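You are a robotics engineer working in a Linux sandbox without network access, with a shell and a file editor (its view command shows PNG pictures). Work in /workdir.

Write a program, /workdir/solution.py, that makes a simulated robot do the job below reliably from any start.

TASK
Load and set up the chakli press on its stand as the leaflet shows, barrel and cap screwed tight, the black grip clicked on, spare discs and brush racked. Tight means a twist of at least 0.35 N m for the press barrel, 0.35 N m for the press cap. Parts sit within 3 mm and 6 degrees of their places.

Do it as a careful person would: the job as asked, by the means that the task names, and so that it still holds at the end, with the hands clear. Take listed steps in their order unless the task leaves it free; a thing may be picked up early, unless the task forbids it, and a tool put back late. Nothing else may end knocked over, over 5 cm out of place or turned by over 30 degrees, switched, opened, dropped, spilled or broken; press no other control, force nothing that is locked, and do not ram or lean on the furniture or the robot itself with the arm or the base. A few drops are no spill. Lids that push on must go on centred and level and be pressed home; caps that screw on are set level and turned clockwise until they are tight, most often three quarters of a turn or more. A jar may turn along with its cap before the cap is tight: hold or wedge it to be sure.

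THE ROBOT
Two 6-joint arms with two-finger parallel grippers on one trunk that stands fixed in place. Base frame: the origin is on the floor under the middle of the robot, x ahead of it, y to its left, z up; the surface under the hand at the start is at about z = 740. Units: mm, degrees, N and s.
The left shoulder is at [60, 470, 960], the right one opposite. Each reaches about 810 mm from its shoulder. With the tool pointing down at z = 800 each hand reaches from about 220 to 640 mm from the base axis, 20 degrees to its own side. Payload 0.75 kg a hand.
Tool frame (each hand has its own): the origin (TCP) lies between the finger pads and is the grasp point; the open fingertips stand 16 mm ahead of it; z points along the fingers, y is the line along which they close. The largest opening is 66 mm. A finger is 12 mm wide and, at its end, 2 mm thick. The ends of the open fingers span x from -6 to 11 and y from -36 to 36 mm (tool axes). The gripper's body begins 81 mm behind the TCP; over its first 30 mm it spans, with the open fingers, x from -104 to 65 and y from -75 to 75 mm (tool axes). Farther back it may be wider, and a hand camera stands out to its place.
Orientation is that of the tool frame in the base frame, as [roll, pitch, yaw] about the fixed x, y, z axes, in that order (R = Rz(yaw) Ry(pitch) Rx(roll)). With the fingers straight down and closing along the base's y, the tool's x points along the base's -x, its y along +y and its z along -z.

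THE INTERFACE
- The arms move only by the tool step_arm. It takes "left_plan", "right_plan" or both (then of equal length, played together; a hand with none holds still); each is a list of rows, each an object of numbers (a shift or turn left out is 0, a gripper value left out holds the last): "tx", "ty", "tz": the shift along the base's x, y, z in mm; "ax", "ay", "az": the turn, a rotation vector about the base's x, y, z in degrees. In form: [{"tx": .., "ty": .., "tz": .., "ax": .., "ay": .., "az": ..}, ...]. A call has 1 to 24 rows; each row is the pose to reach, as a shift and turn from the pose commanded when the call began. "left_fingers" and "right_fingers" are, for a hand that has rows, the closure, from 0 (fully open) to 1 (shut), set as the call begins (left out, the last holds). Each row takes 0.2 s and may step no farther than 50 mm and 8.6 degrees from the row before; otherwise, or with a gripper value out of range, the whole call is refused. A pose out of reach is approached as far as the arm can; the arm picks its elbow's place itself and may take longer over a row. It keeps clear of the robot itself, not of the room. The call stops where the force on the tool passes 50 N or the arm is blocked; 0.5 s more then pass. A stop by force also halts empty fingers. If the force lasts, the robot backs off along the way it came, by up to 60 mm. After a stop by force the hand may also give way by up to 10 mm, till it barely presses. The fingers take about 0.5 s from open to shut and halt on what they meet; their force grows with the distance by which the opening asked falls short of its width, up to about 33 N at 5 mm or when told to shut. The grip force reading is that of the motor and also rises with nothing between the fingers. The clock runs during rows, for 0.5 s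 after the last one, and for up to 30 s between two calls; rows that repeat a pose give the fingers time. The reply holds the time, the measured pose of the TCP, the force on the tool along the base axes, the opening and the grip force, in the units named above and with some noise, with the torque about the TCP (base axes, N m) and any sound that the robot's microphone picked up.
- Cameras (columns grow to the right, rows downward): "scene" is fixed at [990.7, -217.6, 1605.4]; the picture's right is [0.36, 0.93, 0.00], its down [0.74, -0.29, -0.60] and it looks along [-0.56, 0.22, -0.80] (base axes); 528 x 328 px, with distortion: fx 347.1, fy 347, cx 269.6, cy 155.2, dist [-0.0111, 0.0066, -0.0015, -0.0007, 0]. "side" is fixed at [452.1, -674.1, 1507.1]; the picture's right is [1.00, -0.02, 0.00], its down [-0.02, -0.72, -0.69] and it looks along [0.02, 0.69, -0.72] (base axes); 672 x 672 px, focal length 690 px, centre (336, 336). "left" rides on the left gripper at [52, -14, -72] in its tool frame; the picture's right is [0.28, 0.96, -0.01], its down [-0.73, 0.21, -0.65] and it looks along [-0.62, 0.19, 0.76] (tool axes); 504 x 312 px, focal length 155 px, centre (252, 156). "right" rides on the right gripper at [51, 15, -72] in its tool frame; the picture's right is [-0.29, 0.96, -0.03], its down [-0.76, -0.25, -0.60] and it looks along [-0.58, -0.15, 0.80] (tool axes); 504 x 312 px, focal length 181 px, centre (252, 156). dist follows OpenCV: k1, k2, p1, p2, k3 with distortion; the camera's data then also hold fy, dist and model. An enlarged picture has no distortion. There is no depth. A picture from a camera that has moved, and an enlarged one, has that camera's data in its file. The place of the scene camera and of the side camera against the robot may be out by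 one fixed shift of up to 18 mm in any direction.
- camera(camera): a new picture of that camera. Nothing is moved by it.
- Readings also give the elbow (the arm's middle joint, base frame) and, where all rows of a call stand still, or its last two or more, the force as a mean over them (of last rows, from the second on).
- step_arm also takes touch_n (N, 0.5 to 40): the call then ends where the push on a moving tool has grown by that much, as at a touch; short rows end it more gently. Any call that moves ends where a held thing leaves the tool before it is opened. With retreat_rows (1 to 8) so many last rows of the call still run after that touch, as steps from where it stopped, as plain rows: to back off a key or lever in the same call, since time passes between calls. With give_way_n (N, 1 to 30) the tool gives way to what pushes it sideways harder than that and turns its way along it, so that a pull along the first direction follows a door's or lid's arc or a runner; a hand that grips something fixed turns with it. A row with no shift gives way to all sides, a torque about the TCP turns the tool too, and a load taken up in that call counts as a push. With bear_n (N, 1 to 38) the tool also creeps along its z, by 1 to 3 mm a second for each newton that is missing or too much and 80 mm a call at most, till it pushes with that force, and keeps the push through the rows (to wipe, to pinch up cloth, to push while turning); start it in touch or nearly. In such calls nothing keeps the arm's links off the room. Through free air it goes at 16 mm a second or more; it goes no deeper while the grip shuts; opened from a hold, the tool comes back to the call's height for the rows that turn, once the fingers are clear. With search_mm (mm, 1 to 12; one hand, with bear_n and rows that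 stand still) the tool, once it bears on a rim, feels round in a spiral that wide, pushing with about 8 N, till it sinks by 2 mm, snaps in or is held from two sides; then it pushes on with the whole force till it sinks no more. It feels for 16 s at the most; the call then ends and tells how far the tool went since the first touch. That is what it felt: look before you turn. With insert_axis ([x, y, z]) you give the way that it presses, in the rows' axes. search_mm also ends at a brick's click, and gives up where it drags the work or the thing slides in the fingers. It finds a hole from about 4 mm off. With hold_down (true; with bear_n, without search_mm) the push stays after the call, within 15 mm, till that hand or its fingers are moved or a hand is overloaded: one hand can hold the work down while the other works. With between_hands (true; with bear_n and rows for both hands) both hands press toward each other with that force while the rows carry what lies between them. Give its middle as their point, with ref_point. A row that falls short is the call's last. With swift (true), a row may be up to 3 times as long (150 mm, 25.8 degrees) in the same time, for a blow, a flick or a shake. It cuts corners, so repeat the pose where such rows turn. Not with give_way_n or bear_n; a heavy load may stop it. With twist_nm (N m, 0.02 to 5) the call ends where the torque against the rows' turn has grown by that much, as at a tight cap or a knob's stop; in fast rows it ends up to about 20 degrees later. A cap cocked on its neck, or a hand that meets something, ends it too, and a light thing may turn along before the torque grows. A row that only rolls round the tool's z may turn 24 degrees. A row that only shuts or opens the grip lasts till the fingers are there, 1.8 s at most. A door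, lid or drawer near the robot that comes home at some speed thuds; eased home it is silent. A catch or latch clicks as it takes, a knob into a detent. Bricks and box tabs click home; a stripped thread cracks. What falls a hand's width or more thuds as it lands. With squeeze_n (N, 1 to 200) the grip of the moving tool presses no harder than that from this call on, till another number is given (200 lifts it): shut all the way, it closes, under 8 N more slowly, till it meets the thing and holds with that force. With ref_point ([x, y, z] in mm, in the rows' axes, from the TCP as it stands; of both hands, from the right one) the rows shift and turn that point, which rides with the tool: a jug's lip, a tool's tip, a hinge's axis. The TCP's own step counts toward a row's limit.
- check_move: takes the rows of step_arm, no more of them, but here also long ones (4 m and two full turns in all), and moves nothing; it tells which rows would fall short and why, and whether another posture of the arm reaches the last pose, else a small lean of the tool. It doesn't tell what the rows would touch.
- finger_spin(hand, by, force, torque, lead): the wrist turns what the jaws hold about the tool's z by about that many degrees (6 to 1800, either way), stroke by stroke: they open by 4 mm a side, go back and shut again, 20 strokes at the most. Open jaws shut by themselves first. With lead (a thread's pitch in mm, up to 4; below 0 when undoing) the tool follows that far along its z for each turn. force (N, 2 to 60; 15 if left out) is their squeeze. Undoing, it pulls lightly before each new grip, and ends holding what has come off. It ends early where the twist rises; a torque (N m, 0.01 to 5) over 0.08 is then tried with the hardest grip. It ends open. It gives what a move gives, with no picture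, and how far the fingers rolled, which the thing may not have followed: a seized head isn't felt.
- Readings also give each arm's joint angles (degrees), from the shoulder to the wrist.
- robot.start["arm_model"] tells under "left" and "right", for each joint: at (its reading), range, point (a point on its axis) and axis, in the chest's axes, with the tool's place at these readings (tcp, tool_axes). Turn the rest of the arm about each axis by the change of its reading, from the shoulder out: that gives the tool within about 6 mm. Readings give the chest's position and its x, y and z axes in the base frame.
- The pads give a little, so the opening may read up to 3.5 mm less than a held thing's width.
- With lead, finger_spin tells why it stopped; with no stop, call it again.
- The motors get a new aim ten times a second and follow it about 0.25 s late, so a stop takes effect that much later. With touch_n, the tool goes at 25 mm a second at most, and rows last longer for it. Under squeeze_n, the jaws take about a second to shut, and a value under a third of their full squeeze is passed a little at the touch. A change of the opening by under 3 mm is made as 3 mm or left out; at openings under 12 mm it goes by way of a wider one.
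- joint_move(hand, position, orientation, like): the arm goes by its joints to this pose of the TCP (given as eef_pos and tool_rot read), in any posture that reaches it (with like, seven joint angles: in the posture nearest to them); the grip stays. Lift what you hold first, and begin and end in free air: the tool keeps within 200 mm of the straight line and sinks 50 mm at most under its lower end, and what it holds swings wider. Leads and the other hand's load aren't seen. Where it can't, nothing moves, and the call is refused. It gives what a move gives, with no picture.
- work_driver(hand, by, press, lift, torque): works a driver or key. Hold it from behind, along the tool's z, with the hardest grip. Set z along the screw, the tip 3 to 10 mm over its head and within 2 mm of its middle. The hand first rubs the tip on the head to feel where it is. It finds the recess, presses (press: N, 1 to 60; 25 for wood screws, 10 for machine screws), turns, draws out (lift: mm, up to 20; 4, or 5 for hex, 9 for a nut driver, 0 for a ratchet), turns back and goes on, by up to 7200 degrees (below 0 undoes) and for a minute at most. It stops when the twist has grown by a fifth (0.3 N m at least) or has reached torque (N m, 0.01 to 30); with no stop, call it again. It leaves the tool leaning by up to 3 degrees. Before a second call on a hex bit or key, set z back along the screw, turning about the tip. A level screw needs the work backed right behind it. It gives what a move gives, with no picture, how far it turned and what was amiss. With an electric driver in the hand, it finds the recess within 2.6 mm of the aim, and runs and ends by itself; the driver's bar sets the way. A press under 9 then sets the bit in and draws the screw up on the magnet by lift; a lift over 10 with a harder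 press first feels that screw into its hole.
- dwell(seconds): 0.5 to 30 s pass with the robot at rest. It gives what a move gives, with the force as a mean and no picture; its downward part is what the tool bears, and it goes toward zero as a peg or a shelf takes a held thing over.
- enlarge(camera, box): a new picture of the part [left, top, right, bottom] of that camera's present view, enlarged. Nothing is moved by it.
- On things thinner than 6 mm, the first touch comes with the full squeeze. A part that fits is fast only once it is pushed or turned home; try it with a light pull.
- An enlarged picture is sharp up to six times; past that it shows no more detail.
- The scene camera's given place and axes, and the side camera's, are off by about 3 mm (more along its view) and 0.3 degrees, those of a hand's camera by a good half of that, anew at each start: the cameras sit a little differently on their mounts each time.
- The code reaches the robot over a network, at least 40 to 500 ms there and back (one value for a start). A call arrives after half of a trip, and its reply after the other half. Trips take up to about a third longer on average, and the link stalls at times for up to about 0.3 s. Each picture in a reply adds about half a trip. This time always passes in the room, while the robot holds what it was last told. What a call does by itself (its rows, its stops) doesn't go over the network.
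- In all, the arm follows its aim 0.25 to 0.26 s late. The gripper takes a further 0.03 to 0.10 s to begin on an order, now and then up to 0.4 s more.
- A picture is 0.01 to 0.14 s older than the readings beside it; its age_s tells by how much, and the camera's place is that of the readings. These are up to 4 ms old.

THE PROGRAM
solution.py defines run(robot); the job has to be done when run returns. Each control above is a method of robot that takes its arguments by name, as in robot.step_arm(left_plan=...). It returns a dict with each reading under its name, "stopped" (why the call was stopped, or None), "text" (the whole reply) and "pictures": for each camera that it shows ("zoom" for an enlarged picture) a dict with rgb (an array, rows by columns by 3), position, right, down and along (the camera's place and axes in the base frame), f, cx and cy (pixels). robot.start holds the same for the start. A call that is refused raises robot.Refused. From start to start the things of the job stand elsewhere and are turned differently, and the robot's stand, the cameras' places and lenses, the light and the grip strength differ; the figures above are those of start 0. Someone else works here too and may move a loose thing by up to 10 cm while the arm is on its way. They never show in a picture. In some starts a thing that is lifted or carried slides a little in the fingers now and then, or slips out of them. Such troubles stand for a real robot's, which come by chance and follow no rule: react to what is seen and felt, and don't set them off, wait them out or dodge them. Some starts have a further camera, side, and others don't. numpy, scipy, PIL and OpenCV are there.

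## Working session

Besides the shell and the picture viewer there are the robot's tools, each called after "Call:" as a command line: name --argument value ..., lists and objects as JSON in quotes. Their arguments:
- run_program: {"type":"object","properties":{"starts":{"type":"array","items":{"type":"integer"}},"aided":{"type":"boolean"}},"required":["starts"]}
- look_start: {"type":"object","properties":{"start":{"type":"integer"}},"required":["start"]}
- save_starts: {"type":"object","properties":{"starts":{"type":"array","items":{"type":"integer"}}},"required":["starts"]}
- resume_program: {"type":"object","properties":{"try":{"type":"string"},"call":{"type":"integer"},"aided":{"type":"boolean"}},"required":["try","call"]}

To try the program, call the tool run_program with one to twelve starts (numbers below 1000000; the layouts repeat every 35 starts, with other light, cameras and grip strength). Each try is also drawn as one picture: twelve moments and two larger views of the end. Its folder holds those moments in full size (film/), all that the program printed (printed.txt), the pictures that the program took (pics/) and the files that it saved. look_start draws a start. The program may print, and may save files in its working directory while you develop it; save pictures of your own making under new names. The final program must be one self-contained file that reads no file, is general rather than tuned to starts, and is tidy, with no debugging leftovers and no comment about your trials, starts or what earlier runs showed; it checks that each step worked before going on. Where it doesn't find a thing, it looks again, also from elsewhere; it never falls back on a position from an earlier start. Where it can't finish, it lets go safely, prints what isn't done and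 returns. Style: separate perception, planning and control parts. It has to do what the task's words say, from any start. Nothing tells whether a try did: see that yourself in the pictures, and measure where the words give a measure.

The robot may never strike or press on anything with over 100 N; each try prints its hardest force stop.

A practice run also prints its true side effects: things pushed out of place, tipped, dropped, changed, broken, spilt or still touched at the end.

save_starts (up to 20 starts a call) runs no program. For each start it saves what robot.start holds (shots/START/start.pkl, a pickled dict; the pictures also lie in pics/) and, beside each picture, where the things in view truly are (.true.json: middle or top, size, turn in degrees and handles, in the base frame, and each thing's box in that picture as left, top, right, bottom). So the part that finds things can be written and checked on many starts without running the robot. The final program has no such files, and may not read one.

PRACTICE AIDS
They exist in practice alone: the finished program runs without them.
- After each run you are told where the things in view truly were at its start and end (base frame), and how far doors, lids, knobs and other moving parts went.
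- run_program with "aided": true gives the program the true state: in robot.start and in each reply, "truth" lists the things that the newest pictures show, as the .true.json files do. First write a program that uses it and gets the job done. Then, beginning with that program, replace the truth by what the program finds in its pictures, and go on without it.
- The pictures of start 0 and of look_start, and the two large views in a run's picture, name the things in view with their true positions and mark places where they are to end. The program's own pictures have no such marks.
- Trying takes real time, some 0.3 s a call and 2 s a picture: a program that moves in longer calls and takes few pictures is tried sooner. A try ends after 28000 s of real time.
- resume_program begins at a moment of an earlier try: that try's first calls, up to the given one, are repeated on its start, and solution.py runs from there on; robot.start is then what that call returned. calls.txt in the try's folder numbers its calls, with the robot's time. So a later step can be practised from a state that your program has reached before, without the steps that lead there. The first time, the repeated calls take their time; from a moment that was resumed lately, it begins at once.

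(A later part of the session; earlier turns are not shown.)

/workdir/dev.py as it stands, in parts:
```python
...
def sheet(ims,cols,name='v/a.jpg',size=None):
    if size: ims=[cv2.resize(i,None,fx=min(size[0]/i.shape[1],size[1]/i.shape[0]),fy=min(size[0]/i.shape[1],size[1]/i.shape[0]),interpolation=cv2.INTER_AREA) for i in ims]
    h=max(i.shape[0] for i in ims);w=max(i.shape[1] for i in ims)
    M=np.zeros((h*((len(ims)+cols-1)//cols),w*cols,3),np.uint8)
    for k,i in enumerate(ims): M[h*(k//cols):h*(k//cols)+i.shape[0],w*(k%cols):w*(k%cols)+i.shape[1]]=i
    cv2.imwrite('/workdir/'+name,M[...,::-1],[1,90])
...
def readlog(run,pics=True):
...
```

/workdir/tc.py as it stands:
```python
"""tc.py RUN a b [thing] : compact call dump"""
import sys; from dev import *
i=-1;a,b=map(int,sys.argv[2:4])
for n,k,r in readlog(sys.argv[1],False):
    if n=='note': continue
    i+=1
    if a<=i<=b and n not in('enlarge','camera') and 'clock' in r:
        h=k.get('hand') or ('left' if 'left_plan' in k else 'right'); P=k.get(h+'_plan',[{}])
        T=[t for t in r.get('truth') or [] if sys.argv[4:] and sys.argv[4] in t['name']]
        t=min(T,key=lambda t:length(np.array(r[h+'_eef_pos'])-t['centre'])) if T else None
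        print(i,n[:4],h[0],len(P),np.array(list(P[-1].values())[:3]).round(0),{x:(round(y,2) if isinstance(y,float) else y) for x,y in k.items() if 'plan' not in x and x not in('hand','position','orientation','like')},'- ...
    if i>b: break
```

Call:
run_program --starts '[12,33,2,10,17,22,0,5,8,15,23,28]' --aided true

```text
start 12: the program ran to its end; ended at 471 s after 233 calls; force stops 0; side effects: none; picture: runs/036_start12/film.png
truly, at the start (base frame, mm): press stand middle [391.0, -2.0, 764.0], turned -15.0 degrees; steel press disc middle [375.0, -305.0, 775.0], turned 98.0 degrees; steel press disc middle [404.0, -301.0, 775.0], turned 98.0 degrees; steel press disc middle [432.0, -298.0, 775.0], turned 98.0 degrees; steel press disc middle [461.0, -294.0, 775.0], turned 98.0 degrees; steel press disc middle [490.0, -290.0, 775.0], turned 98.0 degrees; steel press disc middle [518.0, -286.0, 775.0], turned 98.0 degrees; six sided press ring middle [515.0, 289.0, 763.0], turned -69.0 degrees; brass star disc middle [331.0, -221.0, 764.0], turned -70.0 degrees; dough roll middle [576.0, 410.0, 770.0], turned -17.0 degrees; press plunger middle [393.0, 421.0, 797.0], turned 74.0 degrees; steel wing grip middle [327.0, 306.0, 765.0], turned 85.0 degrees; blue disc brush middle [473.0, -211.0, 795.0], turned 55.0 degrees; press barrel middle [482.0, 381.0, 780.0], turned -129.0 degrees; press cap middle [454.0, 230.0, 768.0], turned -150.0 degrees; black palm grip middle [408.0, -184.0, 767.0], turned 133.0 degrees
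truly, at the end (base frame, mm): press stand middle [374.0, -6.0, 764.0], turned -16.0 degrees; steel press disc middle [375.0, -305.0, 775.0], turned 98.0 degrees; steel press disc middle [404.0, -301.0, 775.0], turned 98.0 degrees; steel press disc middle [432.0, -298.0, 775.0], turned 98.0 degrees; steel press disc middle [461.0, -294.0, 775.0], turned 98.0 degrees; steel press disc middle [490.0, -290.0, 775.0], turned 98.0 degrees; steel press disc middle [518.0, -286.0, 775.0], turned 98.0 degrees; six sided press ring middle [444.0, 68.0, 766.0], turned -70.0 degrees; brass star disc middle [331.0, -221.0, 764.0], turned -70.0 degrees; dough roll middle [576.0, 410.0, 770.0], turned -17.0 degrees; press plunger middle [393.0, 421.0, 797.0], turned 74.0 degrees; steel wing grip middle [327.0, 306.0, 765.0], turned 85.0 degrees; blue disc brush middle [473.0, -211.0, 795.0], turned 55.0 degrees; press barrel middle [482.0, 381.0, 780.0], turned -129.0 degrees; press cap middle [454.0, 230.0, 768.0], turned -150.0 degrees; black palm grip middle [408.0, -184.0, 767.0], turned 133.0 degrees
Stopped, because not found: ring. Not done: spare disc, spare disc, spare disc, spare disc, spare disc, spare disc, ring, star disc, barrel, dough, plunger, wing grip, cap, black grip, brush.

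start 33: the program ran to its end; ended at 1373 s after 777 calls; force stops 0; side effects: none; picture: runs/036_start33/film.png
truly, at the start (base frame, mm): press stand middle [377.0, 43.0, 761.0], turned -4.0 degrees; steel press disc middle [384.0, -268.0, 773.0], turned 95.0 degrees; steel press disc middle [414.0, -265.0, 773.0], turned 95.0 degrees; steel press disc middle [444.0, -262.0, 773.0], turned 95.0 degrees; steel press disc middle [474.0, -260.0, 773.0], turned 95.0 degrees; steel press disc middle [504.0, -257.0, 773.0], turned 95.0 degrees; steel press disc middle [534.0, -254.0, 773.0], turned 95.0 degrees; six sided press ring middle [544.0, 175.0, 760.0], turned 4.0 degrees; brass star disc middle [333.0, -175.0, 760.0], turned -81.0 degrees; dough roll middle [278.0, 199.0, 767.0], turned -64.0 degrees; press plunger middle [540.0, 261.0, 795.0], turned 124.0 degrees; steel wing grip middle [362.0, 322.0, 762.0], turned 72.0 degrees; blue disc brush middle [494.0, -176.0, 793.0], turned -129.0 degrees; press barrel middle [588.0, 404.0, 773.0], turned 78.0 degrees; press cap middle [451.0, 236.0, 765.0], turned 81.0 degrees; black palm grip middle [415.0, -193.0, 764.0], turned -125.0 degrees
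truly, at the end (base frame, mm): press stand middle [360.0, -4.0, 761.0], turned -8.0 degrees; steel press disc middle [384.0, -268.0, 773.0], turned 95.0 degrees; steel press disc middle [414.0, -265.0, 773.0], turned 95.0 degrees; steel press disc middle [444.0, -262.0, 773.0], turned 95.0 degrees; steel press disc middle [474.0, -260.0, 773.0], turned 95.0 degrees; steel press disc middle [504.0, -257.0, 773.0], turned 95.0 degrees; steel press disc middle [534.0, -254.0, 773.0], turned 95.0 degrees; six sided press ring middle [356.0, -34.0, 766.0], turned -10.0 degrees; brass star disc middle [356.0, -33.0, 764.0], turned -84.0 degrees; dough roll middle [357.0, -35.0, 795.0], turned 56.0 degrees; press plunger middle [356.0, -34.0, 869.0], turned 104.0 degrees; steel wing grip middle [356.0, -34.0, 839.0], turned 170.0 degrees; blue disc brush middle [494.0, -176.0, 793.0], turned -129.0 degrees; press barrel middle [356.0, -34.0, 810.0], turned 20.0 degrees; press cap middle [356.0, -34.0, 856.0], turned -32.0 degrees; black palm grip middle [649.0, -103.0, 752.0], turned -69.0 degrees
Stopped, because the black grip cannot be reached. Not done: spare disc, spare disc, spare disc, spare disc, spare disc, spare disc, black grip, brush.

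start 2: the program ran to its end; ended at 1091 s after 602 calls; force stops 0; side effects: none; picture: runs/036_start2/film.png
truly, at the start (base frame, mm): press stand middle [503.0, 11.0, 772.0], turned -75.0 degrees; steel press disc middle [439.0, -303.0, 783.0], turned 97.0 degrees; steel press disc middle [469.0, -300.0, 783.0], turned 97.0 degrees; steel press disc middle [498.0, -296.0, 783.0], turned 97.0 degrees; steel press disc middle [527.0, -293.0, 783.0], turned 97.0 degrees; steel press disc middle [557.0, -289.0, 783.0], turned 97.0 degrees; steel press disc middle [586.0, -286.0, 783.0], turned 97.0 degrees; six sided press ring middle [534.0, 209.0, 771.0], turned 0.0 degrees; brass star disc middle [390.0, -221.0, 771.0], turned 82.0 degrees; dough roll middle [452.0, 305.0, 791.0], turned -38.0 degrees; press plunger middle [427.0, 474.0, 761.0], turned 55.0 degrees; steel wing grip middle [335.0, 267.0, 773.0], turned -95.0 degrees; blue disc brush middle [543.0, -181.0, 803.0], turned 61.0 degrees; press barrel middle [551.0, 358.0, 788.0], turned 67.0 degrees; press cap middle [420.0, 217.0, 776.0], turned 43.0 degrees; black palm grip middle [347.0, -54.0, 763.0], turned -108.0 degrees
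truly, at the end (base frame, mm): press stand middle [364.0, -18.0, 772.0], turned -80.0 degrees; steel press disc middle [439.0, -302.0, 783.0], turned 97.0 degrees; steel press disc middle [468.0, -298.0, 783.0], turned 97.0 degrees; steel press disc middle [498.0, -295.0, 783.0], turned 97.0 degrees; steel press disc middle [527.0, -291.0, 783.0], turned 97.0 degrees; steel press disc middle [557.0, -288.0, 783.0], turned 97.0 degrees; steel press disc middle [586.0, -284.0, 783.0], turned 97.0 degrees; six sided press ring middle [335.0, -24.0, 777.0], turned -22.0 degrees; brass star disc middle [334.0, -24.0, 775.0], turned 97.0 degrees; dough roll middle [336.0, -23.0, 805.0], turned -95.0 degrees; press plunger middle [443.0, 240.0, 774.0], turned -166.0 degrees; steel wing grip middle [335.0, 267.0, 773.0], turned -95.0 degrees; blue disc brush middle [543.0, -179.0, 803.0], turned 60.0 degrees; press barrel middle [335.0, -24.0, 820.0], turned -97.0 degrees; press cap middle [420.0, 217.0, 776.0], turned 43.0 degrees; black palm grip middle [474.0, -416.0, 763.0], turned -158.0 degrees
Stopped, because not found: plunger. Not done: spare disc, spare disc, spare disc, spare disc, spare disc, spare disc, plunger, wing grip, cap, black grip, brush.

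start 10: the program ran to its end; ended at 547 s after 314 calls; force stops 0; side effects: none; picture: runs/036_start10/film.png
truly, at the start (base frame, mm): press stand middle [455.0, 82.0, 765.0], turned -103.0 degrees; steel press disc middle [350.0, -258.0, 776.0], turned 94.0 degrees; steel press disc middle [378.0, -256.0, 776.0], turned 94.0 degrees; steel press disc middle [407.0, -254.0, 776.0], turned 94.0 degrees; steel press disc middle [436.0, -252.0, 776.0], turned 94.0 degrees; steel press disc middle [465.0, -250.0, 776.0], turned 94.0 degrees; steel press disc middle [494.0, -249.0, 776.0], turned 94.0 degrees; six sided press ring middle [496.0, 260.0, 764.0], turned -92.0 degrees; brass star disc middle [303.0, -171.0, 764.0], turned 78.0 degrees; dough roll middle [335.0, 225.0, 783.0], turned -31.0 degrees; press plunger middle [342.0, 552.0, 755.0], turned 129.0 degrees; steel wing grip middle [308.0, 340.0, 767.0], turned 92.0 degrees; blue disc brush middle [451.0, -151.0, 795.0], turned -165.0 degrees; press barrel middle [447.0, 403.0, 781.0], turned 15.0 degrees; press cap middle [381.0, 261.0, 769.0], turned 136.0 degrees; black palm grip middle [399.0, -163.0, 768.0], turned -1.0 degrees
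truly, at the end (base frame, mm): press stand middle [332.0, 32.0, 765.0], turned -102.0 degrees; steel press disc middle [350.0, -258.0, 776.0], turned 94.0 degrees; steel press disc middle [378.0, -256.0, 776.0], turned 94.0 degrees; steel press disc middle [407.0, -254.0, 776.0], turned 94.0 degrees; steel press disc middle [436.0, -252.0, 776.0], turned 94.0 degrees; steel press disc middle [465.0, -250.0, 776.0], turned 94.0 degrees; steel press disc middle [494.0, -249.0, 776.0], turned 94.0 degrees; six sided press ring middle [304.0, 37.0, 770.0], turned -162.0 degrees; brass star disc middle [305.0, 37.0, 768.0], turned 29.0 degrees; dough roll middle [335.0, 225.0, 783.0], turned -31.0 degrees; press plunger middle [342.0, 552.0, 755.0], turned 129.0 degrees; steel wing grip middle [308.0, 340.0, 767.0], turned 92.0 degrees; blue disc brush middle [451.0, -151.0, 795.0], turned -165.0 degrees; press barrel middle [448.0, 400.0, 781.0], turned -48.0 degrees; press cap middle [381.0, 261.0, 769.0], turned 136.0 degrees; black palm grip middle [399.0, -163.0, 768.0], turned -1.0 degrees
Stopped, because the star disc does not sit in its place. Not done: spare disc, spare disc, spare disc, spare disc, spare disc, spare disc, star disc, barrel, dough, plunger, wing grip, cap, black grip, brush.

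start 17: the program ran to its end; ended at 685 s after 378 calls; force stops 0; side effects: none; picture: runs/036_start17/film.png
truly, at the start (base frame, mm): press stand middle [448.0, -31.0, 766.0], turned 104.0 degrees; steel press disc middle [412.0, -315.0, 778.0], turned 87.0 degrees; steel press disc middle [442.0, -317.0, 778.0], turned 87.0 degrees; steel press disc middle [472.0, -318.0, 778.0], turned 87.0 degrees; steel press disc middle [502.0, -320.0, 778.0], turned 87.0 degrees; steel press disc middle [531.0, -321.0, 778.0], turned 87.0 degrees; steel press disc middle [561.0, -322.0, 778.0], turned 87.0 degrees; six sided press ring middle [534.0, 193.0, 765.0], turned 89.0 degrees; brass star disc middle [381.0, -225.0, 766.0], turned 116.0 degrees; dough roll middle [632.0, 345.0, 761.0], turned 94.0 degrees; press plunger middle [436.0, 320.0, 800.0], turned 110.0 degrees; steel wing grip middle [334.0, 224.0, 768.0], turned 85.0 degrees; blue disc brush middle [541.0, -243.0, 798.0], turned -96.0 degrees; press barrel middle [504.0, 329.0, 781.0], turned 119.0 degrees; press cap middle [450.0, 151.0, 770.0], turned 45.0 degrees; black palm grip middle [453.0, -210.0, 769.0], turned 25.0 degrees
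truly, at the end (base frame, mm): press stand middle [355.0, -35.0, 766.0], turned 111.0 degrees; steel press disc middle [412.0, -315.0, 778.0], turned 87.0 degrees; steel press disc middle [442.0, -317.0, 778.0], turned 87.0 degrees; steel press disc middle [472.0, -318.0, 778.0], turned 87.0 degrees; steel press disc middle [502.0, -320.0, 778.0], turned 87.0 degrees; steel press disc middle [531.0, -321.0, 778.0], turned 87.0 degrees; steel press disc middle [561.0, -322.0, 778.0], turned 87.0 degrees; six sided press ring middle [383.0, -24.0, 771.0], turned 111.0 degrees; brass star disc middle [387.0, -27.0, 775.0], turned -162.0 degrees; dough roll middle [632.0, 345.0, 761.0], turned 94.0 degrees; press plunger middle [436.0, 320.0, 800.0], turned 110.0 degrees; steel wing grip middle [334.0, 224.0, 768.0], turned 85.0 degrees; blue disc brush middle [541.0, -243.0, 798.0], turned -96.0 degrees; press barrel middle [501.0, 328.0, 781.0], turned 170.0 degrees; press cap middle [450.0, 151.0, 770.0], turned 45.0 degrees; black palm grip middle [453.0, -210.0, 769.0], turned 25.0 degrees
Stopped, because not found: star disc. Not done: spare disc, spare disc, spare disc, spare disc, spare disc, spare disc, star disc, barrel, dough, plunger, wing grip, cap, black grip, brush.

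start 22: the program ran to its end; ended at 786 s after 387 calls; force stops 0; side effects: none; picture: runs/036_start22/film.png
truly, at the start (base frame, mm): press stand middle [412.0, -26.0, 756.0], turned -44.0 degrees; steel press disc middle [417.0, -340.0, 767.0], turned 95.0 degrees; steel press disc middle [465.0, -350.0, 767.0], turned 94.0 degrees; steel press disc middle [493.0, -348.0, 767.0], turned 94.0 degrees; steel press disc middle [522.0, -346.0, 767.0], turned 94.0 degrees; steel press disc middle [550.0, -344.0, 767.0], turned 94.0 degrees; steel press disc middle [597.0, -333.0, 767.0], turned 96.0 degrees; six sided press ring middle [537.0, 141.0, 754.0], turned -149.0 degrees; brass star disc middle [395.0, -265.0, 755.0], turned 118.0 degrees; dough roll middle [478.0, 412.0, 751.0], turned 176.0 degrees; press plunger middle [434.0, 249.0, 787.0], turned -81.0 degrees; steel wing grip middle [355.0, 235.0, 756.0], turned 87.0 degrees; blue disc brush middle [570.0, -243.0, 786.0], turned -149.0 degrees; press barrel middle [590.0, 370.0, 766.0], turned 41.0 degrees; press cap middle [462.0, 171.0, 759.0], turned 76.0 degrees; black palm grip middle [465.0, -271.0, 758.0], turned -55.0 degrees
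truly, at the end (base frame, mm): press stand middle [411.0, -27.0, 756.0], turned -45.0 degrees; steel press disc middle [417.0, -340.0, 767.0], turned 95.0 degrees; steel press disc middle [465.0, -350.0, 767.0], turned 94.0 degrees; steel press disc middle [493.0, -348.0, 767.0], turned 94.0 degrees; steel press disc middle [522.0, -346.0, 767.0], turned 94.0 degrees; steel press disc middle [550.0, -344.0, 767.0], turned 94.0 degrees; steel press disc middle [597.0, -333.0, 767.0], turned 96.0 degrees; six sided press ring middle [391.0, -47.0, 761.0], turned -167.0 degrees; brass star disc middle [392.0, -48.0, 759.0], turned 172.0 degrees; dough roll middle [391.0, -48.0, 788.0], turned 117.0 degrees; press plunger middle [568.0, 138.0, 752.0], turned -177.0 degrees; steel wing grip middle [355.0, 235.0, 756.0], turned 87.0 degrees; blue disc brush middle [570.0, -243.0, 786.0], turned -149.0 degrees; press barrel middle [391.0, -47.0, 802.0], turned 121.0 degrees; press cap middle [462.0, 171.0, 759.0], turned 76.0 degrees; black palm grip middle [465.0, -271.0, 758.0], turned -55.0 degrees
Stopped, because the plunger cannot be reached. Not done: spare disc, spare disc, spare disc, spare disc, spare disc, spare disc, plunger, wing grip, cap, black grip, brush.

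start 0: the program ran to its end; ended at 502 s after 304 calls; force stops 0; side effects: none; picture: runs/036_start0/film.png
truly, at the start (base frame, mm): press stand middle [443.0, -49.0, 763.0], turned 11.0 degrees; steel press disc middle [485.0, -364.0, 775.0], turned 92.0 degrees; steel press disc middle [515.0, -362.0, 775.0], turned 92.0 degrees; steel press disc middle [545.0, -361.0, 775.0], turned 92.0 degrees; steel press disc middle [576.0, -360.0, 775.0], turned 92.0 degrees; steel press disc middle [606.0, -359.0, 775.0], turned 92.0 degrees; steel press disc middle [636.0, -357.0, 775.0], turned 92.0 degrees; six sided press ring middle [536.0, 157.0, 760.0], turned 96.0 degrees; brass star disc middle [442.0, -271.0, 762.0], turned 55.0 degrees; dough roll middle [409.0, 297.0, 781.0], turned 97.0 degrees; press plunger middle [484.0, 222.0, 796.0], turned 31.0 degrees; steel wing grip middle [357.0, 193.0, 762.0], turned -91.0 degrees; blue disc brush middle [615.0, -284.0, 795.0], turned 88.0 degrees; press barrel middle [619.0, 381.0, 767.0], turned 29.0 degrees; press cap middle [480.0, 110.0, 765.0], turned 47.0 degrees; black palm grip middle [547.0, -250.0, 766.0], turned 60.0 degrees
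truly, at the end (base frame, mm): press stand middle [424.0, -42.0, 763.0], turned 11.0 degrees; steel press disc middle [485.0, -364.0, 775.0], turned 92.0 degrees; steel press disc middle [515.0, -362.0, 775.0], turned 92.0 degrees; steel press disc middle [545.0, -361.0, 775.0], turned 92.0 degrees; steel press disc middle [576.0, -360.0, 775.0], turned 92.0 degrees; steel press disc middle [606.0, -359.0, 775.0], turned 92.0 degrees; steel press disc middle [636.0, -357.0, 775.0], turned 92.0 degrees; six sided press ring middle [430.0, -71.0, 768.0], turned 71.0 degrees; brass star disc middle [427.0, -72.0, 771.0], turned 67.0 degrees; dough roll middle [409.0, 297.0, 781.0], turned 97.0 degrees; press plunger middle [484.0, 222.0, 796.0], turned 31.0 degrees; steel wing grip middle [357.0, 193.0, 762.0], turned -91.0 degrees; blue disc brush middle [615.0, -284.0, 795.0], turned 88.0 degrees; press barrel middle [619.0, 381.0, 767.0], turned 29.0 degrees; press cap middle [417.0, 151.0, 765.0], turned 42.0 degrees; black palm grip middle [547.0, -250.0, 766.0], turned 60.0 degrees
Stopped, because the star disc does not sit in its place. Not done: spare disc, spare disc, spare disc, spare disc, spare disc, spare disc, star disc, barrel, dough, plunger, wing grip, cap, black grip, brush.

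start 5: the program ran to its end; ended at 528 s after 305 calls; force stops 0; side effects: none; picture: runs/036_start5/film.png
truly, at the start (base frame, mm): press stand middle [441.0, 119.0, 769.0], turned -5.0 degrees; steel press disc middle [429.0, -222.0, 781.0], turned 98.0 degrees; steel press disc middle [459.0, -218.0, 781.0], turned 98.0 degrees; steel press disc middle [489.0, -214.0, 781.0], turned 98.0 degrees; steel press disc middle [519.0, -210.0, 781.0], turned 98.0 degrees; steel press disc middle [549.0, -206.0, 781.0], turned 98.0 degrees; steel press disc middle [579.0, -202.0, 781.0], turned 98.0 degrees; six sided press ring middle [535.0, 309.0, 767.0], turned -149.0 degrees; brass star disc middle [378.0, -132.0, 768.0], turned -75.0 degrees; dough roll middle [306.0, 470.0, 787.0], turned -58.0 degrees; press plunger middle [553.0, 421.0, 802.0], turned -126.0 degrees; steel wing grip middle [336.0, 375.0, 768.0], turned -89.0 degrees; blue disc brush middle [537.0, -125.0, 801.0], turned -136.0 degrees; press barrel middle [511.0, 481.0, 784.0], turned 169.0 degrees; press cap middle [445.0, 264.0, 772.0], turned 156.0 degrees; black palm grip middle [456.0, -94.0, 772.0], turned -76.0 degrees
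truly, at the end (base frame, mm): press stand middle [391.0, 79.0, 769.0], turned -12.0 degrees; steel press disc middle [429.0, -222.0, 781.0], turned 98.0 degrees; steel press disc middle [459.0, -218.0, 781.0], turned 98.0 degrees; steel press disc middle [489.0, -214.0, 781.0], turned 98.0 degrees; steel press disc middle [519.0, -210.0, 781.0], turned 98.0 degrees; steel press disc middle [549.0, -206.0, 781.0], turned 98.0 degrees; steel press disc middle [579.0, -202.0, 781.0], turned 98.0 degrees; six sided press ring middle [384.0, 50.0, 774.0], turned 168.0 degrees; brass star disc middle [384.0, 46.0, 778.0], turned 87.0 degrees; dough roll middle [306.0, 470.0, 787.0], turned -58.0 degrees; press plunger middle [553.0, 421.0, 802.0], turned -126.0 degrees; steel wing grip middle [336.0, 375.0, 768.0], turned -89.0 degrees; blue disc brush middle [537.0, -125.0, 801.0], turned -136.0 degrees; press barrel middle [511.0, 478.0, 784.0], turned -129.0 degrees; press cap middle [445.0, 264.0, 772.0], turned 156.0 degrees; black palm grip middle [456.0, -93.0, 772.0], turned -76.0 degrees
Stopped, because the star disc does not sit in its place. Not done: spare disc, spare disc, spare disc, spare disc, spare disc, spare disc, star disc, barrel, dough, plunger, wing grip, cap, black grip, brush.

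start 8: the program ran to its end; ended at 560 s after 283 calls; force stops 0; side effects: none; picture: runs/036_start8/film.png
truly, at the start (base frame, mm): press stand middle [430.0, -9.0, 760.0], turned 97.0 degrees; steel press disc middle [486.0, -306.0, 772.0], turned 97.0 degrees; steel press disc middle [517.0, -302.0, 772.0], turned 97.0 degrees; steel press disc middle [548.0, -299.0, 772.0], turned 97.0 degrees; steel press disc middle [579.0, -295.0, 772.0], turned 97.0 degrees; steel press disc middle [610.0, -291.0, 772.0], turned 97.0 degrees; steel press disc middle [640.0, -288.0, 772.0], turned 97.0 degrees; six sided press ring middle [545.0, 168.0, 757.0], turned 145.0 degrees; brass star disc middle [437.0, -213.0, 759.0], turned 95.0 degrees; dough roll middle [358.0, 338.0, 778.0], turned -106.0 degrees; press plunger middle [427.0, 146.0, 793.0], turned -111.0 degrees; steel wing grip middle [377.0, 237.0, 758.0], turned 85.0 degrees; blue disc brush middle [588.0, -190.0, 793.0], turned 14.0 degrees; press barrel middle [511.0, 281.0, 775.0], turned -171.0 degrees; press cap middle [467.0, 197.0, 762.0], turned -59.0 degrees; black palm grip middle [493.0, -195.0, 763.0], turned -41.0 degrees
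truly, at the end (base frame, mm): press stand middle [387.0, -42.0, 760.0], turned 97.0 degrees; steel press disc middle [486.0, -306.0, 772.0], turned 97.0 degrees; steel press disc middle [517.0, -302.0, 772.0], turned 97.0 degrees; steel press disc middle [548.0, -299.0, 772.0], turned 97.0 degrees; steel press disc middle [579.0, -295.0, 772.0], turned 97.0 degrees; steel press disc middle [610.0, -291.0, 772.0], turned 97.0 degrees; steel press disc middle [640.0, -288.0, 772.0], turned 97.0 degrees; six sided press ring middle [417.0, -39.0, 765.0], turned 97.0 degrees; brass star disc middle [419.0, -36.0, 769.0], turned 139.0 degrees; dough roll middle [358.0, 338.0, 778.0], turned -106.0 degrees; press plunger middle [427.0, 146.0, 793.0], turned -111.0 degrees; steel wing grip middle [377.0, 237.0, 758.0], turned 85.0 degrees; blue disc brush middle [588.0, -190.0, 793.0], turned 14.0 degrees; press barrel middle [512.0, 278.0, 775.0], turned -109.0 degrees; press cap middle [467.0, 197.0, 762.0], turned -59.0 degrees; black palm grip middle [493.0, -195.0, 763.0], turned -41.0 degrees
Stopped, because the star disc does not sit in its place. Not done: spare disc, spare disc, spare disc, spare disc, spare disc, spare disc, star disc, barrel, dough, plunger, wing grip, cap, black grip, brush.

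start 15: the program ran to its end; ended at 664 s after 362 calls; force stops 0; side effects: none; picture: runs/036_start15/film.png
truly, at the start (base frame, mm): press stand middle [555.0, -115.0, 756.0], turned -1.0 degrees; steel press disc middle [427.0, -414.0, 767.0], turned 97.0 degrees; steel press disc middle [476.0, -394.0, 768.0], turned 98.0 degrees; steel press disc middle [506.0, -390.0, 768.0], turned 98.0 degrees; steel press disc middle [537.0, -386.0, 768.0], turned 98.0 degrees; steel press disc middle [568.0, -381.0, 768.0], turned 98.0 degrees; steel press disc middle [618.0, -360.0, 767.0], turned 103.0 degrees; six sided press ring middle [583.0, 154.0, 754.0], turned -3.0 degrees; brass star disc middle [394.0, -311.0, 755.0], turned 107.0 degrees; dough roll middle [382.0, 312.0, 774.0], turned 62.0 degrees; press plunger middle [650.0, 292.0, 777.0], turned 3.0 degrees; steel wing grip middle [379.0, 199.0, 756.0], turned 114.0 degrees; blue disc brush middle [570.0, -284.0, 788.0], turned -69.0 degrees; press barrel middle [574.0, 311.0, 772.0], turned 94.0 degrees; press cap middle [568.0, 18.0, 746.0], turned -82.0 degrees; black palm grip middle [471.0, -303.0, 758.0], turned 108.0 degrees
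truly, at the end (base frame, mm): press stand middle [414.0, -61.0, 756.0], turned -7.0 degrees; steel press disc middle [427.0, -414.0, 767.0], turned 97.0 degrees; steel press disc middle [476.0, -394.0, 768.0], turned 98.0 degrees; steel press disc middle [506.0, -390.0, 768.0], turned 98.0 degrees; steel press disc middle [537.0, -386.0, 768.0], turned 98.0 degrees; steel press disc middle [568.0, -381.0, 768.0], turned 98.0 degrees; steel press disc middle [618.0, -360.0, 767.0], turned 103.0 degrees; six sided press ring middle [410.0, -93.0, 761.0], turned -66.0 degrees; brass star disc middle [409.0, -90.0, 764.0], turned 130.0 degrees; dough roll middle [382.0, 312.0, 774.0], turned 62.0 degrees; press plunger middle [650.0, 292.0, 777.0], turned 3.0 degrees; steel wing grip middle [379.0, 199.0, 756.0], turned 114.0 degrees; blue disc brush middle [570.0, -284.0, 788.0], turned -69.0 degrees; press barrel middle [579.0, 311.0, 772.0], turned 27.0 degrees; press cap middle [518.0, 251.0, 759.0], turned -128.0 degrees; black palm grip middle [471.0, -303.0, 758.0], turned 108.0 degrees
Stopped, because the star disc does not sit in its place. Not done: spare disc, spare disc, spare disc, spare disc, spare disc, spare disc, star disc, barrel, dough, plunger, wing grip, cap, black grip, brush.

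start 23: the program ran to its end; ended at 418 s after 252 calls; force stops 0; side effects: none; picture: runs/036_start23/film.png
truly, at the start (base frame, mm): press stand middle [525.0, -94.0, 769.0], turned -174.0 degrees; steel press disc middle [432.0, -389.0, 781.0], turned 79.0 degrees; steel press disc middle [462.0, -395.0, 781.0], turned 79.0 degrees; steel press disc middle [492.0, -400.0, 781.0], turned 79.0 degrees; steel press disc middle [522.0, -406.0, 781.0], turned 79.0 degrees; steel press disc middle [552.0, -412.0, 781.0], turned 79.0 degrees; steel press disc middle [582.0, -417.0, 781.0], turned 79.0 degrees; six sided press ring middle [566.0, 129.0, 767.0], turned 71.0 degrees; brass star disc middle [405.0, -290.0, 769.0], turned -103.0 degrees; dough roll middle [466.0, 309.0, 787.0], turned -79.0 degrees; press plunger middle [549.0, 328.0, 803.0], turned 44.0 degrees; steel wing grip middle [361.0, 231.0, 768.0], turned 67.0 degrees; blue disc brush middle [576.0, -337.0, 802.0], turned 104.0 degrees; press barrel middle [631.0, 282.0, 782.0], turned 51.0 degrees; press cap middle [510.0, 37.0, 760.0], turned 94.0 degrees; black palm grip middle [495.0, -316.0, 772.0], turned -18.0 degrees
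truly, at the end (base frame, mm): press stand middle [416.0, -92.0, 769.0], turned -166.0 degrees; steel press disc middle [432.0, -389.0, 781.0], turned 79.0 degrees; steel press disc middle [462.0, -395.0, 781.0], turned 79.0 degrees; steel press disc middle [492.0, -400.0, 781.0], turned 79.0 degrees; steel press disc middle [522.0, -406.0, 781.0], turned 79.0 degrees; steel press disc middle [552.0, -412.0, 781.0], turned 79.0 degrees; steel press disc middle [582.0, -417.0, 781.0], turned 79.0 degrees; six sided press ring middle [452.0, 17.0, 770.0], turned 40.0 degrees; brass star disc middle [405.0, -290.0, 769.0], turned -103.0 degrees; dough roll middle [466.0, 309.0, 787.0], turned -79.0 degrees; press plunger middle [549.0, 328.0, 803.0], turned 44.0 degrees; steel wing grip middle [361.0, 231.0, 768.0], turned 67.0 degrees; blue disc brush middle [576.0, -337.0, 802.0], turned 104.0 degrees; press barrel middle [631.0, 282.0, 782.0], turned 51.0 degrees; press cap middle [510.0, 37.0, 760.0], turned 94.0 degrees; black palm grip middle [495.0, -316.0, 772.0], turned -18.0 degrees
Stopped, because not found: ring. Not done: spare disc, spare disc, spare disc, spare disc, spare disc, spare disc, ring, star disc, barrel, dough, plunger, wing grip, cap, black grip, brush.

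start 28: the program ran to its end; ended at 555 s after 308 calls; force stops 0; side effects: none; picture: runs/036_start28/film.png
truly, at the start (base frame, mm): press stand middle [411.0, -86.0, 767.0], turned 55.0 degrees; steel press disc middle [373.0, -373.0, 778.0], turned 89.0 degrees; steel press disc middle [423.0, -384.0, 778.0], turned 92.0 degrees; steel press disc middle [452.0, -383.0, 778.0], turned 92.0 degrees; steel press disc middle [481.0, -382.0, 778.0], turned 92.0 degrees; steel press disc middle [510.0, -381.0, 778.0], turned 92.0 degrees; steel press disc middle [539.0, -380.0, 778.0], turned 92.0 degrees; six sided press ring middle [541.0, 122.0, 765.0], turned 143.0 degrees; brass star disc middle [352.0, -293.0, 766.0], turned 70.0 degrees; dough roll middle [465.0, 193.0, 785.0], turned -87.0 degrees; press plunger middle [357.0, 322.0, 787.0], turned 17.0 degrees; steel wing grip middle [340.0, 184.0, 767.0], turned 96.0 degrees; blue disc brush middle [497.0, -294.0, 797.0], turned -108.0 degrees; press barrel middle [577.0, 321.0, 778.0], turned 62.0 degrees; press cap middle [442.0, 112.0, 770.0], turned 59.0 degrees; black palm grip middle [447.0, -294.0, 769.0], turned -95.0 degrees
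truly, at the end (base frame, mm): press stand middle [382.0, -46.0, 767.0], turned 31.0 degrees; steel press disc middle [373.0, -373.0, 778.0], turned 89.0 degrees; steel press disc middle [423.0, -384.0, 778.0], turned 92.0 degrees; steel press disc middle [452.0, -383.0, 778.0], turned 92.0 degrees; steel press disc middle [481.0, -382.0, 778.0], turned 92.0 degrees; steel press disc middle [510.0, -381.0, 778.0], turned 92.0 degrees; steel press disc middle [539.0, -380.0, 778.0], turned 92.0 degrees; six sided press ring middle [397.0, -70.0, 772.0], turned 91.0 degrees; brass star disc middle [398.0, -73.0, 775.0], turned 41.0 degrees; dough roll middle [465.0, 193.0, 785.0], turned -87.0 degrees; press plunger middle [357.0, 322.0, 787.0], turned 17.0 degrees; steel wing grip middle [340.0, 184.0, 767.0], turned 96.0 degrees; blue disc brush middle [497.0, -294.0, 797.0], turned -108.0 degrees; press barrel middle [577.0, 321.0, 778.0], turned 62.0 degrees; press cap middle [442.0, 112.0, 770.0], turned 59.0 degrees; black palm grip middle [447.0, -294.0, 769.0], turned -95.0 degrees
Stopped, because the star disc does not sit in its place. Not done: spare disc, spare disc, spare disc, spare disc, spare disc, spare disc, star disc, barrel, dough, plunger, wing grip, cap, black grip, brush.
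```

```bash
cd /workdir; for s in 12 33 2 10 17 22 0 5 8 15 23 28; do echo "== $s: $(grep 'INJECT' runs/036_start$s/log.txt | sed -E 's/^\[([0-9]+) [0-9]+s cpu[0-9]+\] INJECT/\1/; s/\[.*//' | tr '\n' ';')"; done; ./lg 036_start0 185 260 | grep -A22 "INJECT cock" | cut -c1-120
```

```text
== 12: 150 ring ;
== 33: 158 ring ;685 black grip ;
== 2: 195 ring ;433 dough ;513 plunger ;
== 10: 222 cock ;
== 17: 153 ring ;211 cock ;
== 22: 367 plunger ;
== 0: 159 ring ;214 star disc ;240 cock ;
== 5: 203 star disc ;231 cock ;
== 8: 198 cock ;
== 15: 147 cap ;209 ring ;262 star disc ;289 cock ;
== 23: 169 ring ;
== 28: 200 cock ;
240 INJECT cock [-6.72 -0.2 4.]
241 settle [-0.28 -0.1 -0.7 0.0 0.1 -0.2]
248 see stand 0.87 [352] [-0.2 0.0 0.2 0.0]
251 see star disc 0.61 322 [3.4 0.4 -0.0] [-2.7 10.2 -0.5]
251 SITS star disc [-3.65 -29.5 2.9] [-3.3 -0.5 3.9] 10.81
251 SITS star disc [-3.65 -29.5 2.9] [-3.3 -0.5 3.9] 10.81
251 MISHAP the star disc does not sit in its place
253 see ring 0.83 490 [-0.1 0.4 0.0] [0.2 0.8 0.1]
255 see ring 0.8 465 [-0.02 -0.9 0.6] [0.0 0.0 -0.2]
255 see ring 0.82 952 [0.0 0.3 -0.1] [-0.1 0.1 0.0]
257 swept -1 36.8 [-2.45 1.4 -1.4 0.0 0.0 0.1]
```

```bash
cd /workdir; for s in 10 17 0 5 8 15 28; do echo "== $s"; ./lg 036_start$s | grep -A200 "INJECT cock" | grep "swept\|see star\|MISHAP" | head -7| cut -c1-100; done; python tc.py 036_start0 255 260 star | cut -c1-200; python tc.py 036_start10 222 243 star | cut -c1-200 | tail -9
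```

```text
== 10
238 see star disc 0.73 376 [0.6 0.5 -0.9] [-5.3 -10.0 1.8]
238 MISHAP the star disc does not sit in its place
246 swept -1 35.1 [2.69 0.0 -0.4 -0.1 -0.0 0.1]
253 see star disc 0.76 374 [0.9 0.0 5.1] [-9.6 -10.9 9.0]
253 MISHAP the star disc does not sit in its place
259 swept -1 35.1 [2.94 1.1 -0.1 -0.1 -0.3 0.2]
266 see star disc 0.83 326 [-1.8 0.8 2.5] [-11.0 -11. 13.0]
== 17
225 see star disc 0.87 366 [0.1 -0.0 0.4] [14.3 -10.8 1.1]
225 MISHAP the star disc does not sit in its place
233 swept -1 57.0 [-0.08 0.1 -0.4 0.2 0.0 -0.1]
237 swept 0 36.2 [5.33 3.5 0.7 -0.0 -0.0 0.4]
244 see star disc 0.61 388 [1.9 2.9 4.1] [6.8 -6.5 9.9]
244 MISHAP the star disc does not sit in its place
250 swept -1 57.0 [-1.39 0.4 -1.7 -0.0 0.2 0.4]
== 0
251 see star disc 0.61 322 [3.4 0.4 -0.0] [-2.7 10.2 -0.5]
251 MISHAP the star disc does not sit in its place
257 swept -1 36.8 [-2.45 1.4 -1.4 0.0 0.0 0.1]
264 see star disc 0.66 310 [2.8 0.4 4.1] [-1.5 11.9 -8.8]
264 MISHAP the star disc does not sit in its place
270 swept -1 37.4 [-1.71 -0.0 0.2 -0.1 0.1 0.1]
277 see star disc 0.71 308 [-1.2 0.0 3.5] [-4.9 13.1 -9.2]
== 5
246 see star disc 0.69 504 [0.5 0.7 2.7] [-24.3 -2.1 2.9]
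246 MISHAP the star disc does not sit in its place
254 swept -1 57.7 [-0.7 0.69 -2.2 0.1 -0.1 0.3]
258 swept 0 36.7 [-1.56 -3.3 0.7 -0.5 -0.2 0.1]
265 see star disc 0.9 436 [-3.99 2.9 5.3] [-26.9 -4.5 -8.8]
265 MISHAP the star disc does not sit in its place
271 swept -1 36.3 [-0.95 -4.5 0.6 -0.4 -0.4 -0.1]
== 8
215 see star disc 0.9 490 [-2.11 0.0 2.0] [22.4 -11.8 3.3]
215 MISHAP the star disc does not sit in its place
221 swept -1 37.7 [0.41 3.7 1.9 0.8 -0.6 0.4]
228 see star disc 0.89 426 [0.4 1.9 5.4] [23.1 -6.8 -19.3]
228 MISHAP the star disc does not sit in its place
234 swept -1 38.4 [-1.27 5.4 0.7 0.8 -0.6 0.5]
241 see star disc 0.91 382 [0.9 3.4 4.5] [23.0 -7.2 -19.6]
== 15
305 see star disc 0.68 404 [0.3 -2.0 1.8] [11.6 -0.8 -2.9]
305 MISHAP the star disc does not sit in its place
311 swept -1 37.6 [-2.27 3.1 -0.6 0.2 -0.0 0.2]
318 see star disc 0.63 330 [-1.0 -0.5 4.9] [12.2 -0.2 2.2]
318 MISHAP the star disc does not sit in its place
324 swept -1 59.6 [0.19 0.2 -1.7 0.0 0.0 0.0]
328 swept 0 37.2 [-3.52 3.0 -0.3 0.0 -0.0 0.4]
== 28
219 see star disc 0.72 486 [0.1 1.3 1.7] [-12.4 -17.8 4.6]
219 MISHAP the star disc does not sit in its place
225 swept -1 34.9 [1.18 -1.2 -1.2 -0.2 0.0 -0.0]
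232 see star disc 0.87 392 [4.4 0.2 4.5] [-15.0 -19.6 17.2]
232 MISHAP the star disc does not sit in its place
238 swept -1 55.2 [-0.64 -1.2 -1.4 -0.1 0.2 -0.2]
242 swept 0 55.2 [-0.83 -1.3 -1.8 -0.1 0. -0.0]
256 step r 16 [ -0.  -0. -36.] {} -> [414.4, -68.5, 792.2] F [0.6, 1.7, 2.1] gap 65.8 0.1  ([411.0, -77.0, 771.0], 61.0, 18)
257 step r 4 [0. 0. 0.] {'right_fingers': 0.45} -> [411.3, -67.0, 791.0] F [-0.9, -0.7, 2.3] gap 36.8 0.4  ([416.0, -77.0, 771.0], 63.0, 18)
258 step r 3 [0. 0. 0.] {'right_fingers': 0.0} -> [410.4, -67.3, 790.9] F [-6.4, -6.8, 3.4] gap 65.8 0.1  ([417.0, -76.0, 771.0], 63.0, 18)
259 step r 6 [ 4.  4. 41.] {} -> [413.9, -68.6, 812.5] F [0.1, 1.6, -4.6] gap 65.8 0.1  ([417.0, -76.0, 771.0], 63.0, 18)
260 step r 7 [17. -9. 47.] {} -> [431.6, -75.1, 858.9] F [2.7, 3.4, -4.0] gap 65.8 0.1  ([417.0, -76.0, 771.0], 63.0, 18)
231 step r 3 [0. 0. 0.] {'right_fingers': 0.04} -> [321.0, 29.7, 799.7] F [-1.9, -4.3, 1.1] gap 62.9 0.0  ([314.0, 30.0, 773.0], 30.0, 18)
232 step r 7 [ 1.  1. 42.] {} -> [320.7, 28.1, 823.6] F [2.7, 5.3, -4.3] gap 62.9 0.1  ([314.0, 30.0, 773.0], 30.0, 18)
233 step r 7 [-1. -2. 60.] {} -> [320.6, 27.3, 883.7] F [0.8, -0.7, -3.5] gap 62.9 0.0  ([314.0, 30.0, 773.0], 30.0, 18)
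234 step r 7 [-18.  -9. -19.] {} -> [303.1, 18.3, 869.9] F [4.7, 13.9, -0.9] gap 62.9 0.1  ([314.0, 30.0, 773.0], 30.0, 18)
237 step r 21 [29.  0. -2.] {} -> [329.7, 20.1, 867.4] F [7.6, 10.6, -1.7] gap 62.9 0.1  ([314.0, 30.0, 773.0], 30.0, 18)
239 step r 22 [   4. -599.  116.] {} -> [339.8, -574.7, 999.9] F [5.4, -2.2, 1.6] gap 62.9 0.0  ([314.0, 30.0, 773.0], 30.0, 18)
240 join l 1 [] {} -> [344.7, 567.6, 1001.3] F [1.3, 1.7, -0.2] gap 65.9 0.1  ([314.0, 30.0, 773.0], 30.0, 18)
241 step l 24 [ -36. -544. -123.] {} -> [306.5, 29.0, 875.4] F [-4.2, 7.5, 0.4] gap 65.9 0.0  ([314.0, 30.0, 773.0], 30.0, 18)
243 step l 6 [  1.   4. -46.] {} -> [309.3, 28.2, 834.9] F [-0.6, -1.3, 2.1] gap 65.9 0.2  ([314.0, 30.0, 773.0], 30.0, 18)
```

```bash
cd /workdir; cat > lt.py <<'E'
"""lt.py RUN thing [call] : last truth of a thing, and the last calls whose pictures show it"""
import sys; from dev import *
i=-1;last=None;seen=[];end=int(sys.argv[3]) if len(sys.argv)>3 else 1e9
for n,k,r in readlog(sys.argv[1],False):
    if n=='note': continue
    i+=1
    if i>end: break
    for t in r.get('truth') or []:
        if sys.argv[2] in t['name']:
            last=t
            if n=='enlarge': seen.append(i)
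print(sys.argv[1],last['name'],last['centre'],'size',last['size'],'yaw',last['yaw'],'tilt',last['tilt'],seen[-14:])
E
python lt.py 036_start12 "press ring"; python lt.py 036_start23 "press ring"; python lt.py 036_start2 plunger; python lt.py 036_start22 plunger; python lt.py 036_start33 "palm"; for s in 12 23 2 22 33; do ./lg 036_start$s | tac | sed '/INJECT/q' | tac | grep -v resync | cut -c1-110 | head -9; done
```

```text
036_start12 six sided press ring [444.0, 68.0, 766.0] size [56.0, 64.0, 17.0] yaw -70.0 tilt 32 [204, 206, 208, 210, 212, 214, 218, 220, 222, 224, 226, 228, 230, 232]
036_start23 six sided press ring [452.0, 17.0, 770.0] size [59.0, 68.0, 18.0] yaw 40.0 tilt 33 [223, 225, 227, 229, 231, 233, 237, 239, 241, 243, 245, 247, 249, 251]
036_start2 press plunger [443.0, 240.0, 774.0] size [39.0, 39.0, 87.0] yaw -166.0 tilt 102 [572, 574, 576, 578, 582, 584, 586, 588, 590, 592, 594, 596, 598, 600]
036_start22 press plunger [568.0, 138.0, 752.0] size [37.0, 37.0, 83.0] yaw -177.0 tilt 92 [322, 323, 325, 330, 332, 353, 359, 361, 376, 378, 380, 382, 384, 386]
036_start33 black palm grip [649.0, -103.0, 752.0] size [42.0, 42.0, 27.0] yaw -69.0 tilt 180 [748, 750, 752, 754, 758, 760, 762, 764, 766, 768, 770, 772, 774, 776]
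150 INJECT ring [438.85 50.2 792.4]
152 MISHAP injected slip
233 END mem 207
169 INJECT ring [473.31 -7.1 800.9]
171 MISHAP injected slip
252 END mem 205
513 INJECT plunger [503.18 226.8 805.9]
515 MISHAP injected slip
596 found plunger [699.73 -50.8 757.2] [0.3 -0.9 -0.2] 0.5 2.28
600 see plunger 0.36 820 [2.5 -7.8 2.3] [-2.7 -1.0 0.2]
602 END mem 216
367 INJECT plunger [437.68 72.9 807.0]
369 MISHAP injected slip
382 found plunger [563.1 140.82 752.5] [-0.0 1. -0.0] 0.5 5.49
386 see plunger 0.56 1005 [1.1 -0.1 -2.6] [1.6 0.1 0.6]
387 END mem 205
685 INJECT black grip [379.47 -62.7 928.7]
686 SOUND heard: thud
687 MISHAP injected slip
734 found black grip [647.96 -97.0 747.6] [-0.1 -0.0 0.9] 0.6 5.38
738 see black grip 0.39 642 [-0.7 -1.7 1.3] [-4.7 -3.1 -3.2]
772 found black grip [649.18 -97.5 747.] [-0.3 0.1 0.9] 0.6 6.18
776 see black grip 0.52 590 [-3.1 -1.4 3.3] [5.4 -0.0 9.4]
776 SITS black grip [301.69 -55.9 -25.8] [292.3 -67.6 -162.0] 23.12
777 END mem 218
```

```bash
cd /workdir; cat raw.py; cat > rb.py <<'E'
"""rb.py RUN thing [RUN thing ...] : the last two best raw pictures of a thing, cropped"""
import sys; from dev import *
ims=[]
for run,name in zip(sys.argv[1::2],sys.argv[2::2]):
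    i=-1;got=[];c=None
    for n,k,r in readlog(run,False):
        if n=='note': continue
        i+=1
        if n!='enlarge': continue
        for t in r.get('truth') or []:
            if name in t['name']:
                if c is None or np.abs(np.array(t['centre'])-c).max()>2: got=[]
                c=np.array(t['centre']); got.append((i,t,r['pictures']['zoom']))
    def good(g):
        b=g[1].get('box') or [0,0,0,0]
        return -min(b[0],b[1],504-b[2],312-b[3],20)*50-(b[2]-b[0])
    for i,t,p in sorted(got,key=good)[:2]:
        im=cv2.imdecode(np.frombuffer(p['rgb'],np.uint8),1); b=np.array(t['box'],float); m=(b[:2]+b[2:])/2; h=max(b[2:]-b[:2])*.95
        im=cv2.warpAffine(im,np.array([[1,0,h-m[0]],[0,1,h-m[1]]])*120/h,(240,240),flags=cv2.INTER_CUBIC); cv2.putText(im,f'{run[9:]} {i}',(3,14),0,.45,(0,255,255),1); ims.append(im)
sheet(ims,min(6,len(ims)))
E
python rb.py 036_start12 "press ring" 036_start23 "press ring" 036_start2 plunger 036_start22 plunger 036_start33 palm
```

```text
"""raw.py RUN n n .. [RUN n ..] : sheet of logged pictures"""
import sys; from dev import *
want={};ims=[]
for a in sys.argv[1:]:
    if 'start' in a: run=a
    else: want.setdefault(run,[]).append(int(a))
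for run,ns in want.items():
    i=-1
    for n,k,r in readlog(run,False):
        if n=='note': continue
        i+=1
        if i in ns and r.get('pictures'):
            im=cv2.imdecode(np.frombuffer(list(r['pictures'].values())[0]['rgb'],np.uint8),1); cv2.putText(im,f'{run} {i}',(3,14),0,.45,(0,255,255),1); ims.append(im)
        if i>max(ns): break
sheet(ims,2 if len(ims)==4 else min(3,len(ims)))Traceback (most recent call last):
  File "/workdir/rb.py", line 18, in <module>
    im=cv2.imdecode(np.frombuffer(p['rgb'],np.uint8),1); b=np.array(t['box'],float); m=(b[:2]+b[2:])/2; h=max(b[2:]-b[:2])*.95
                                                                    ~^^^^^^^
KeyError: 'box'
```

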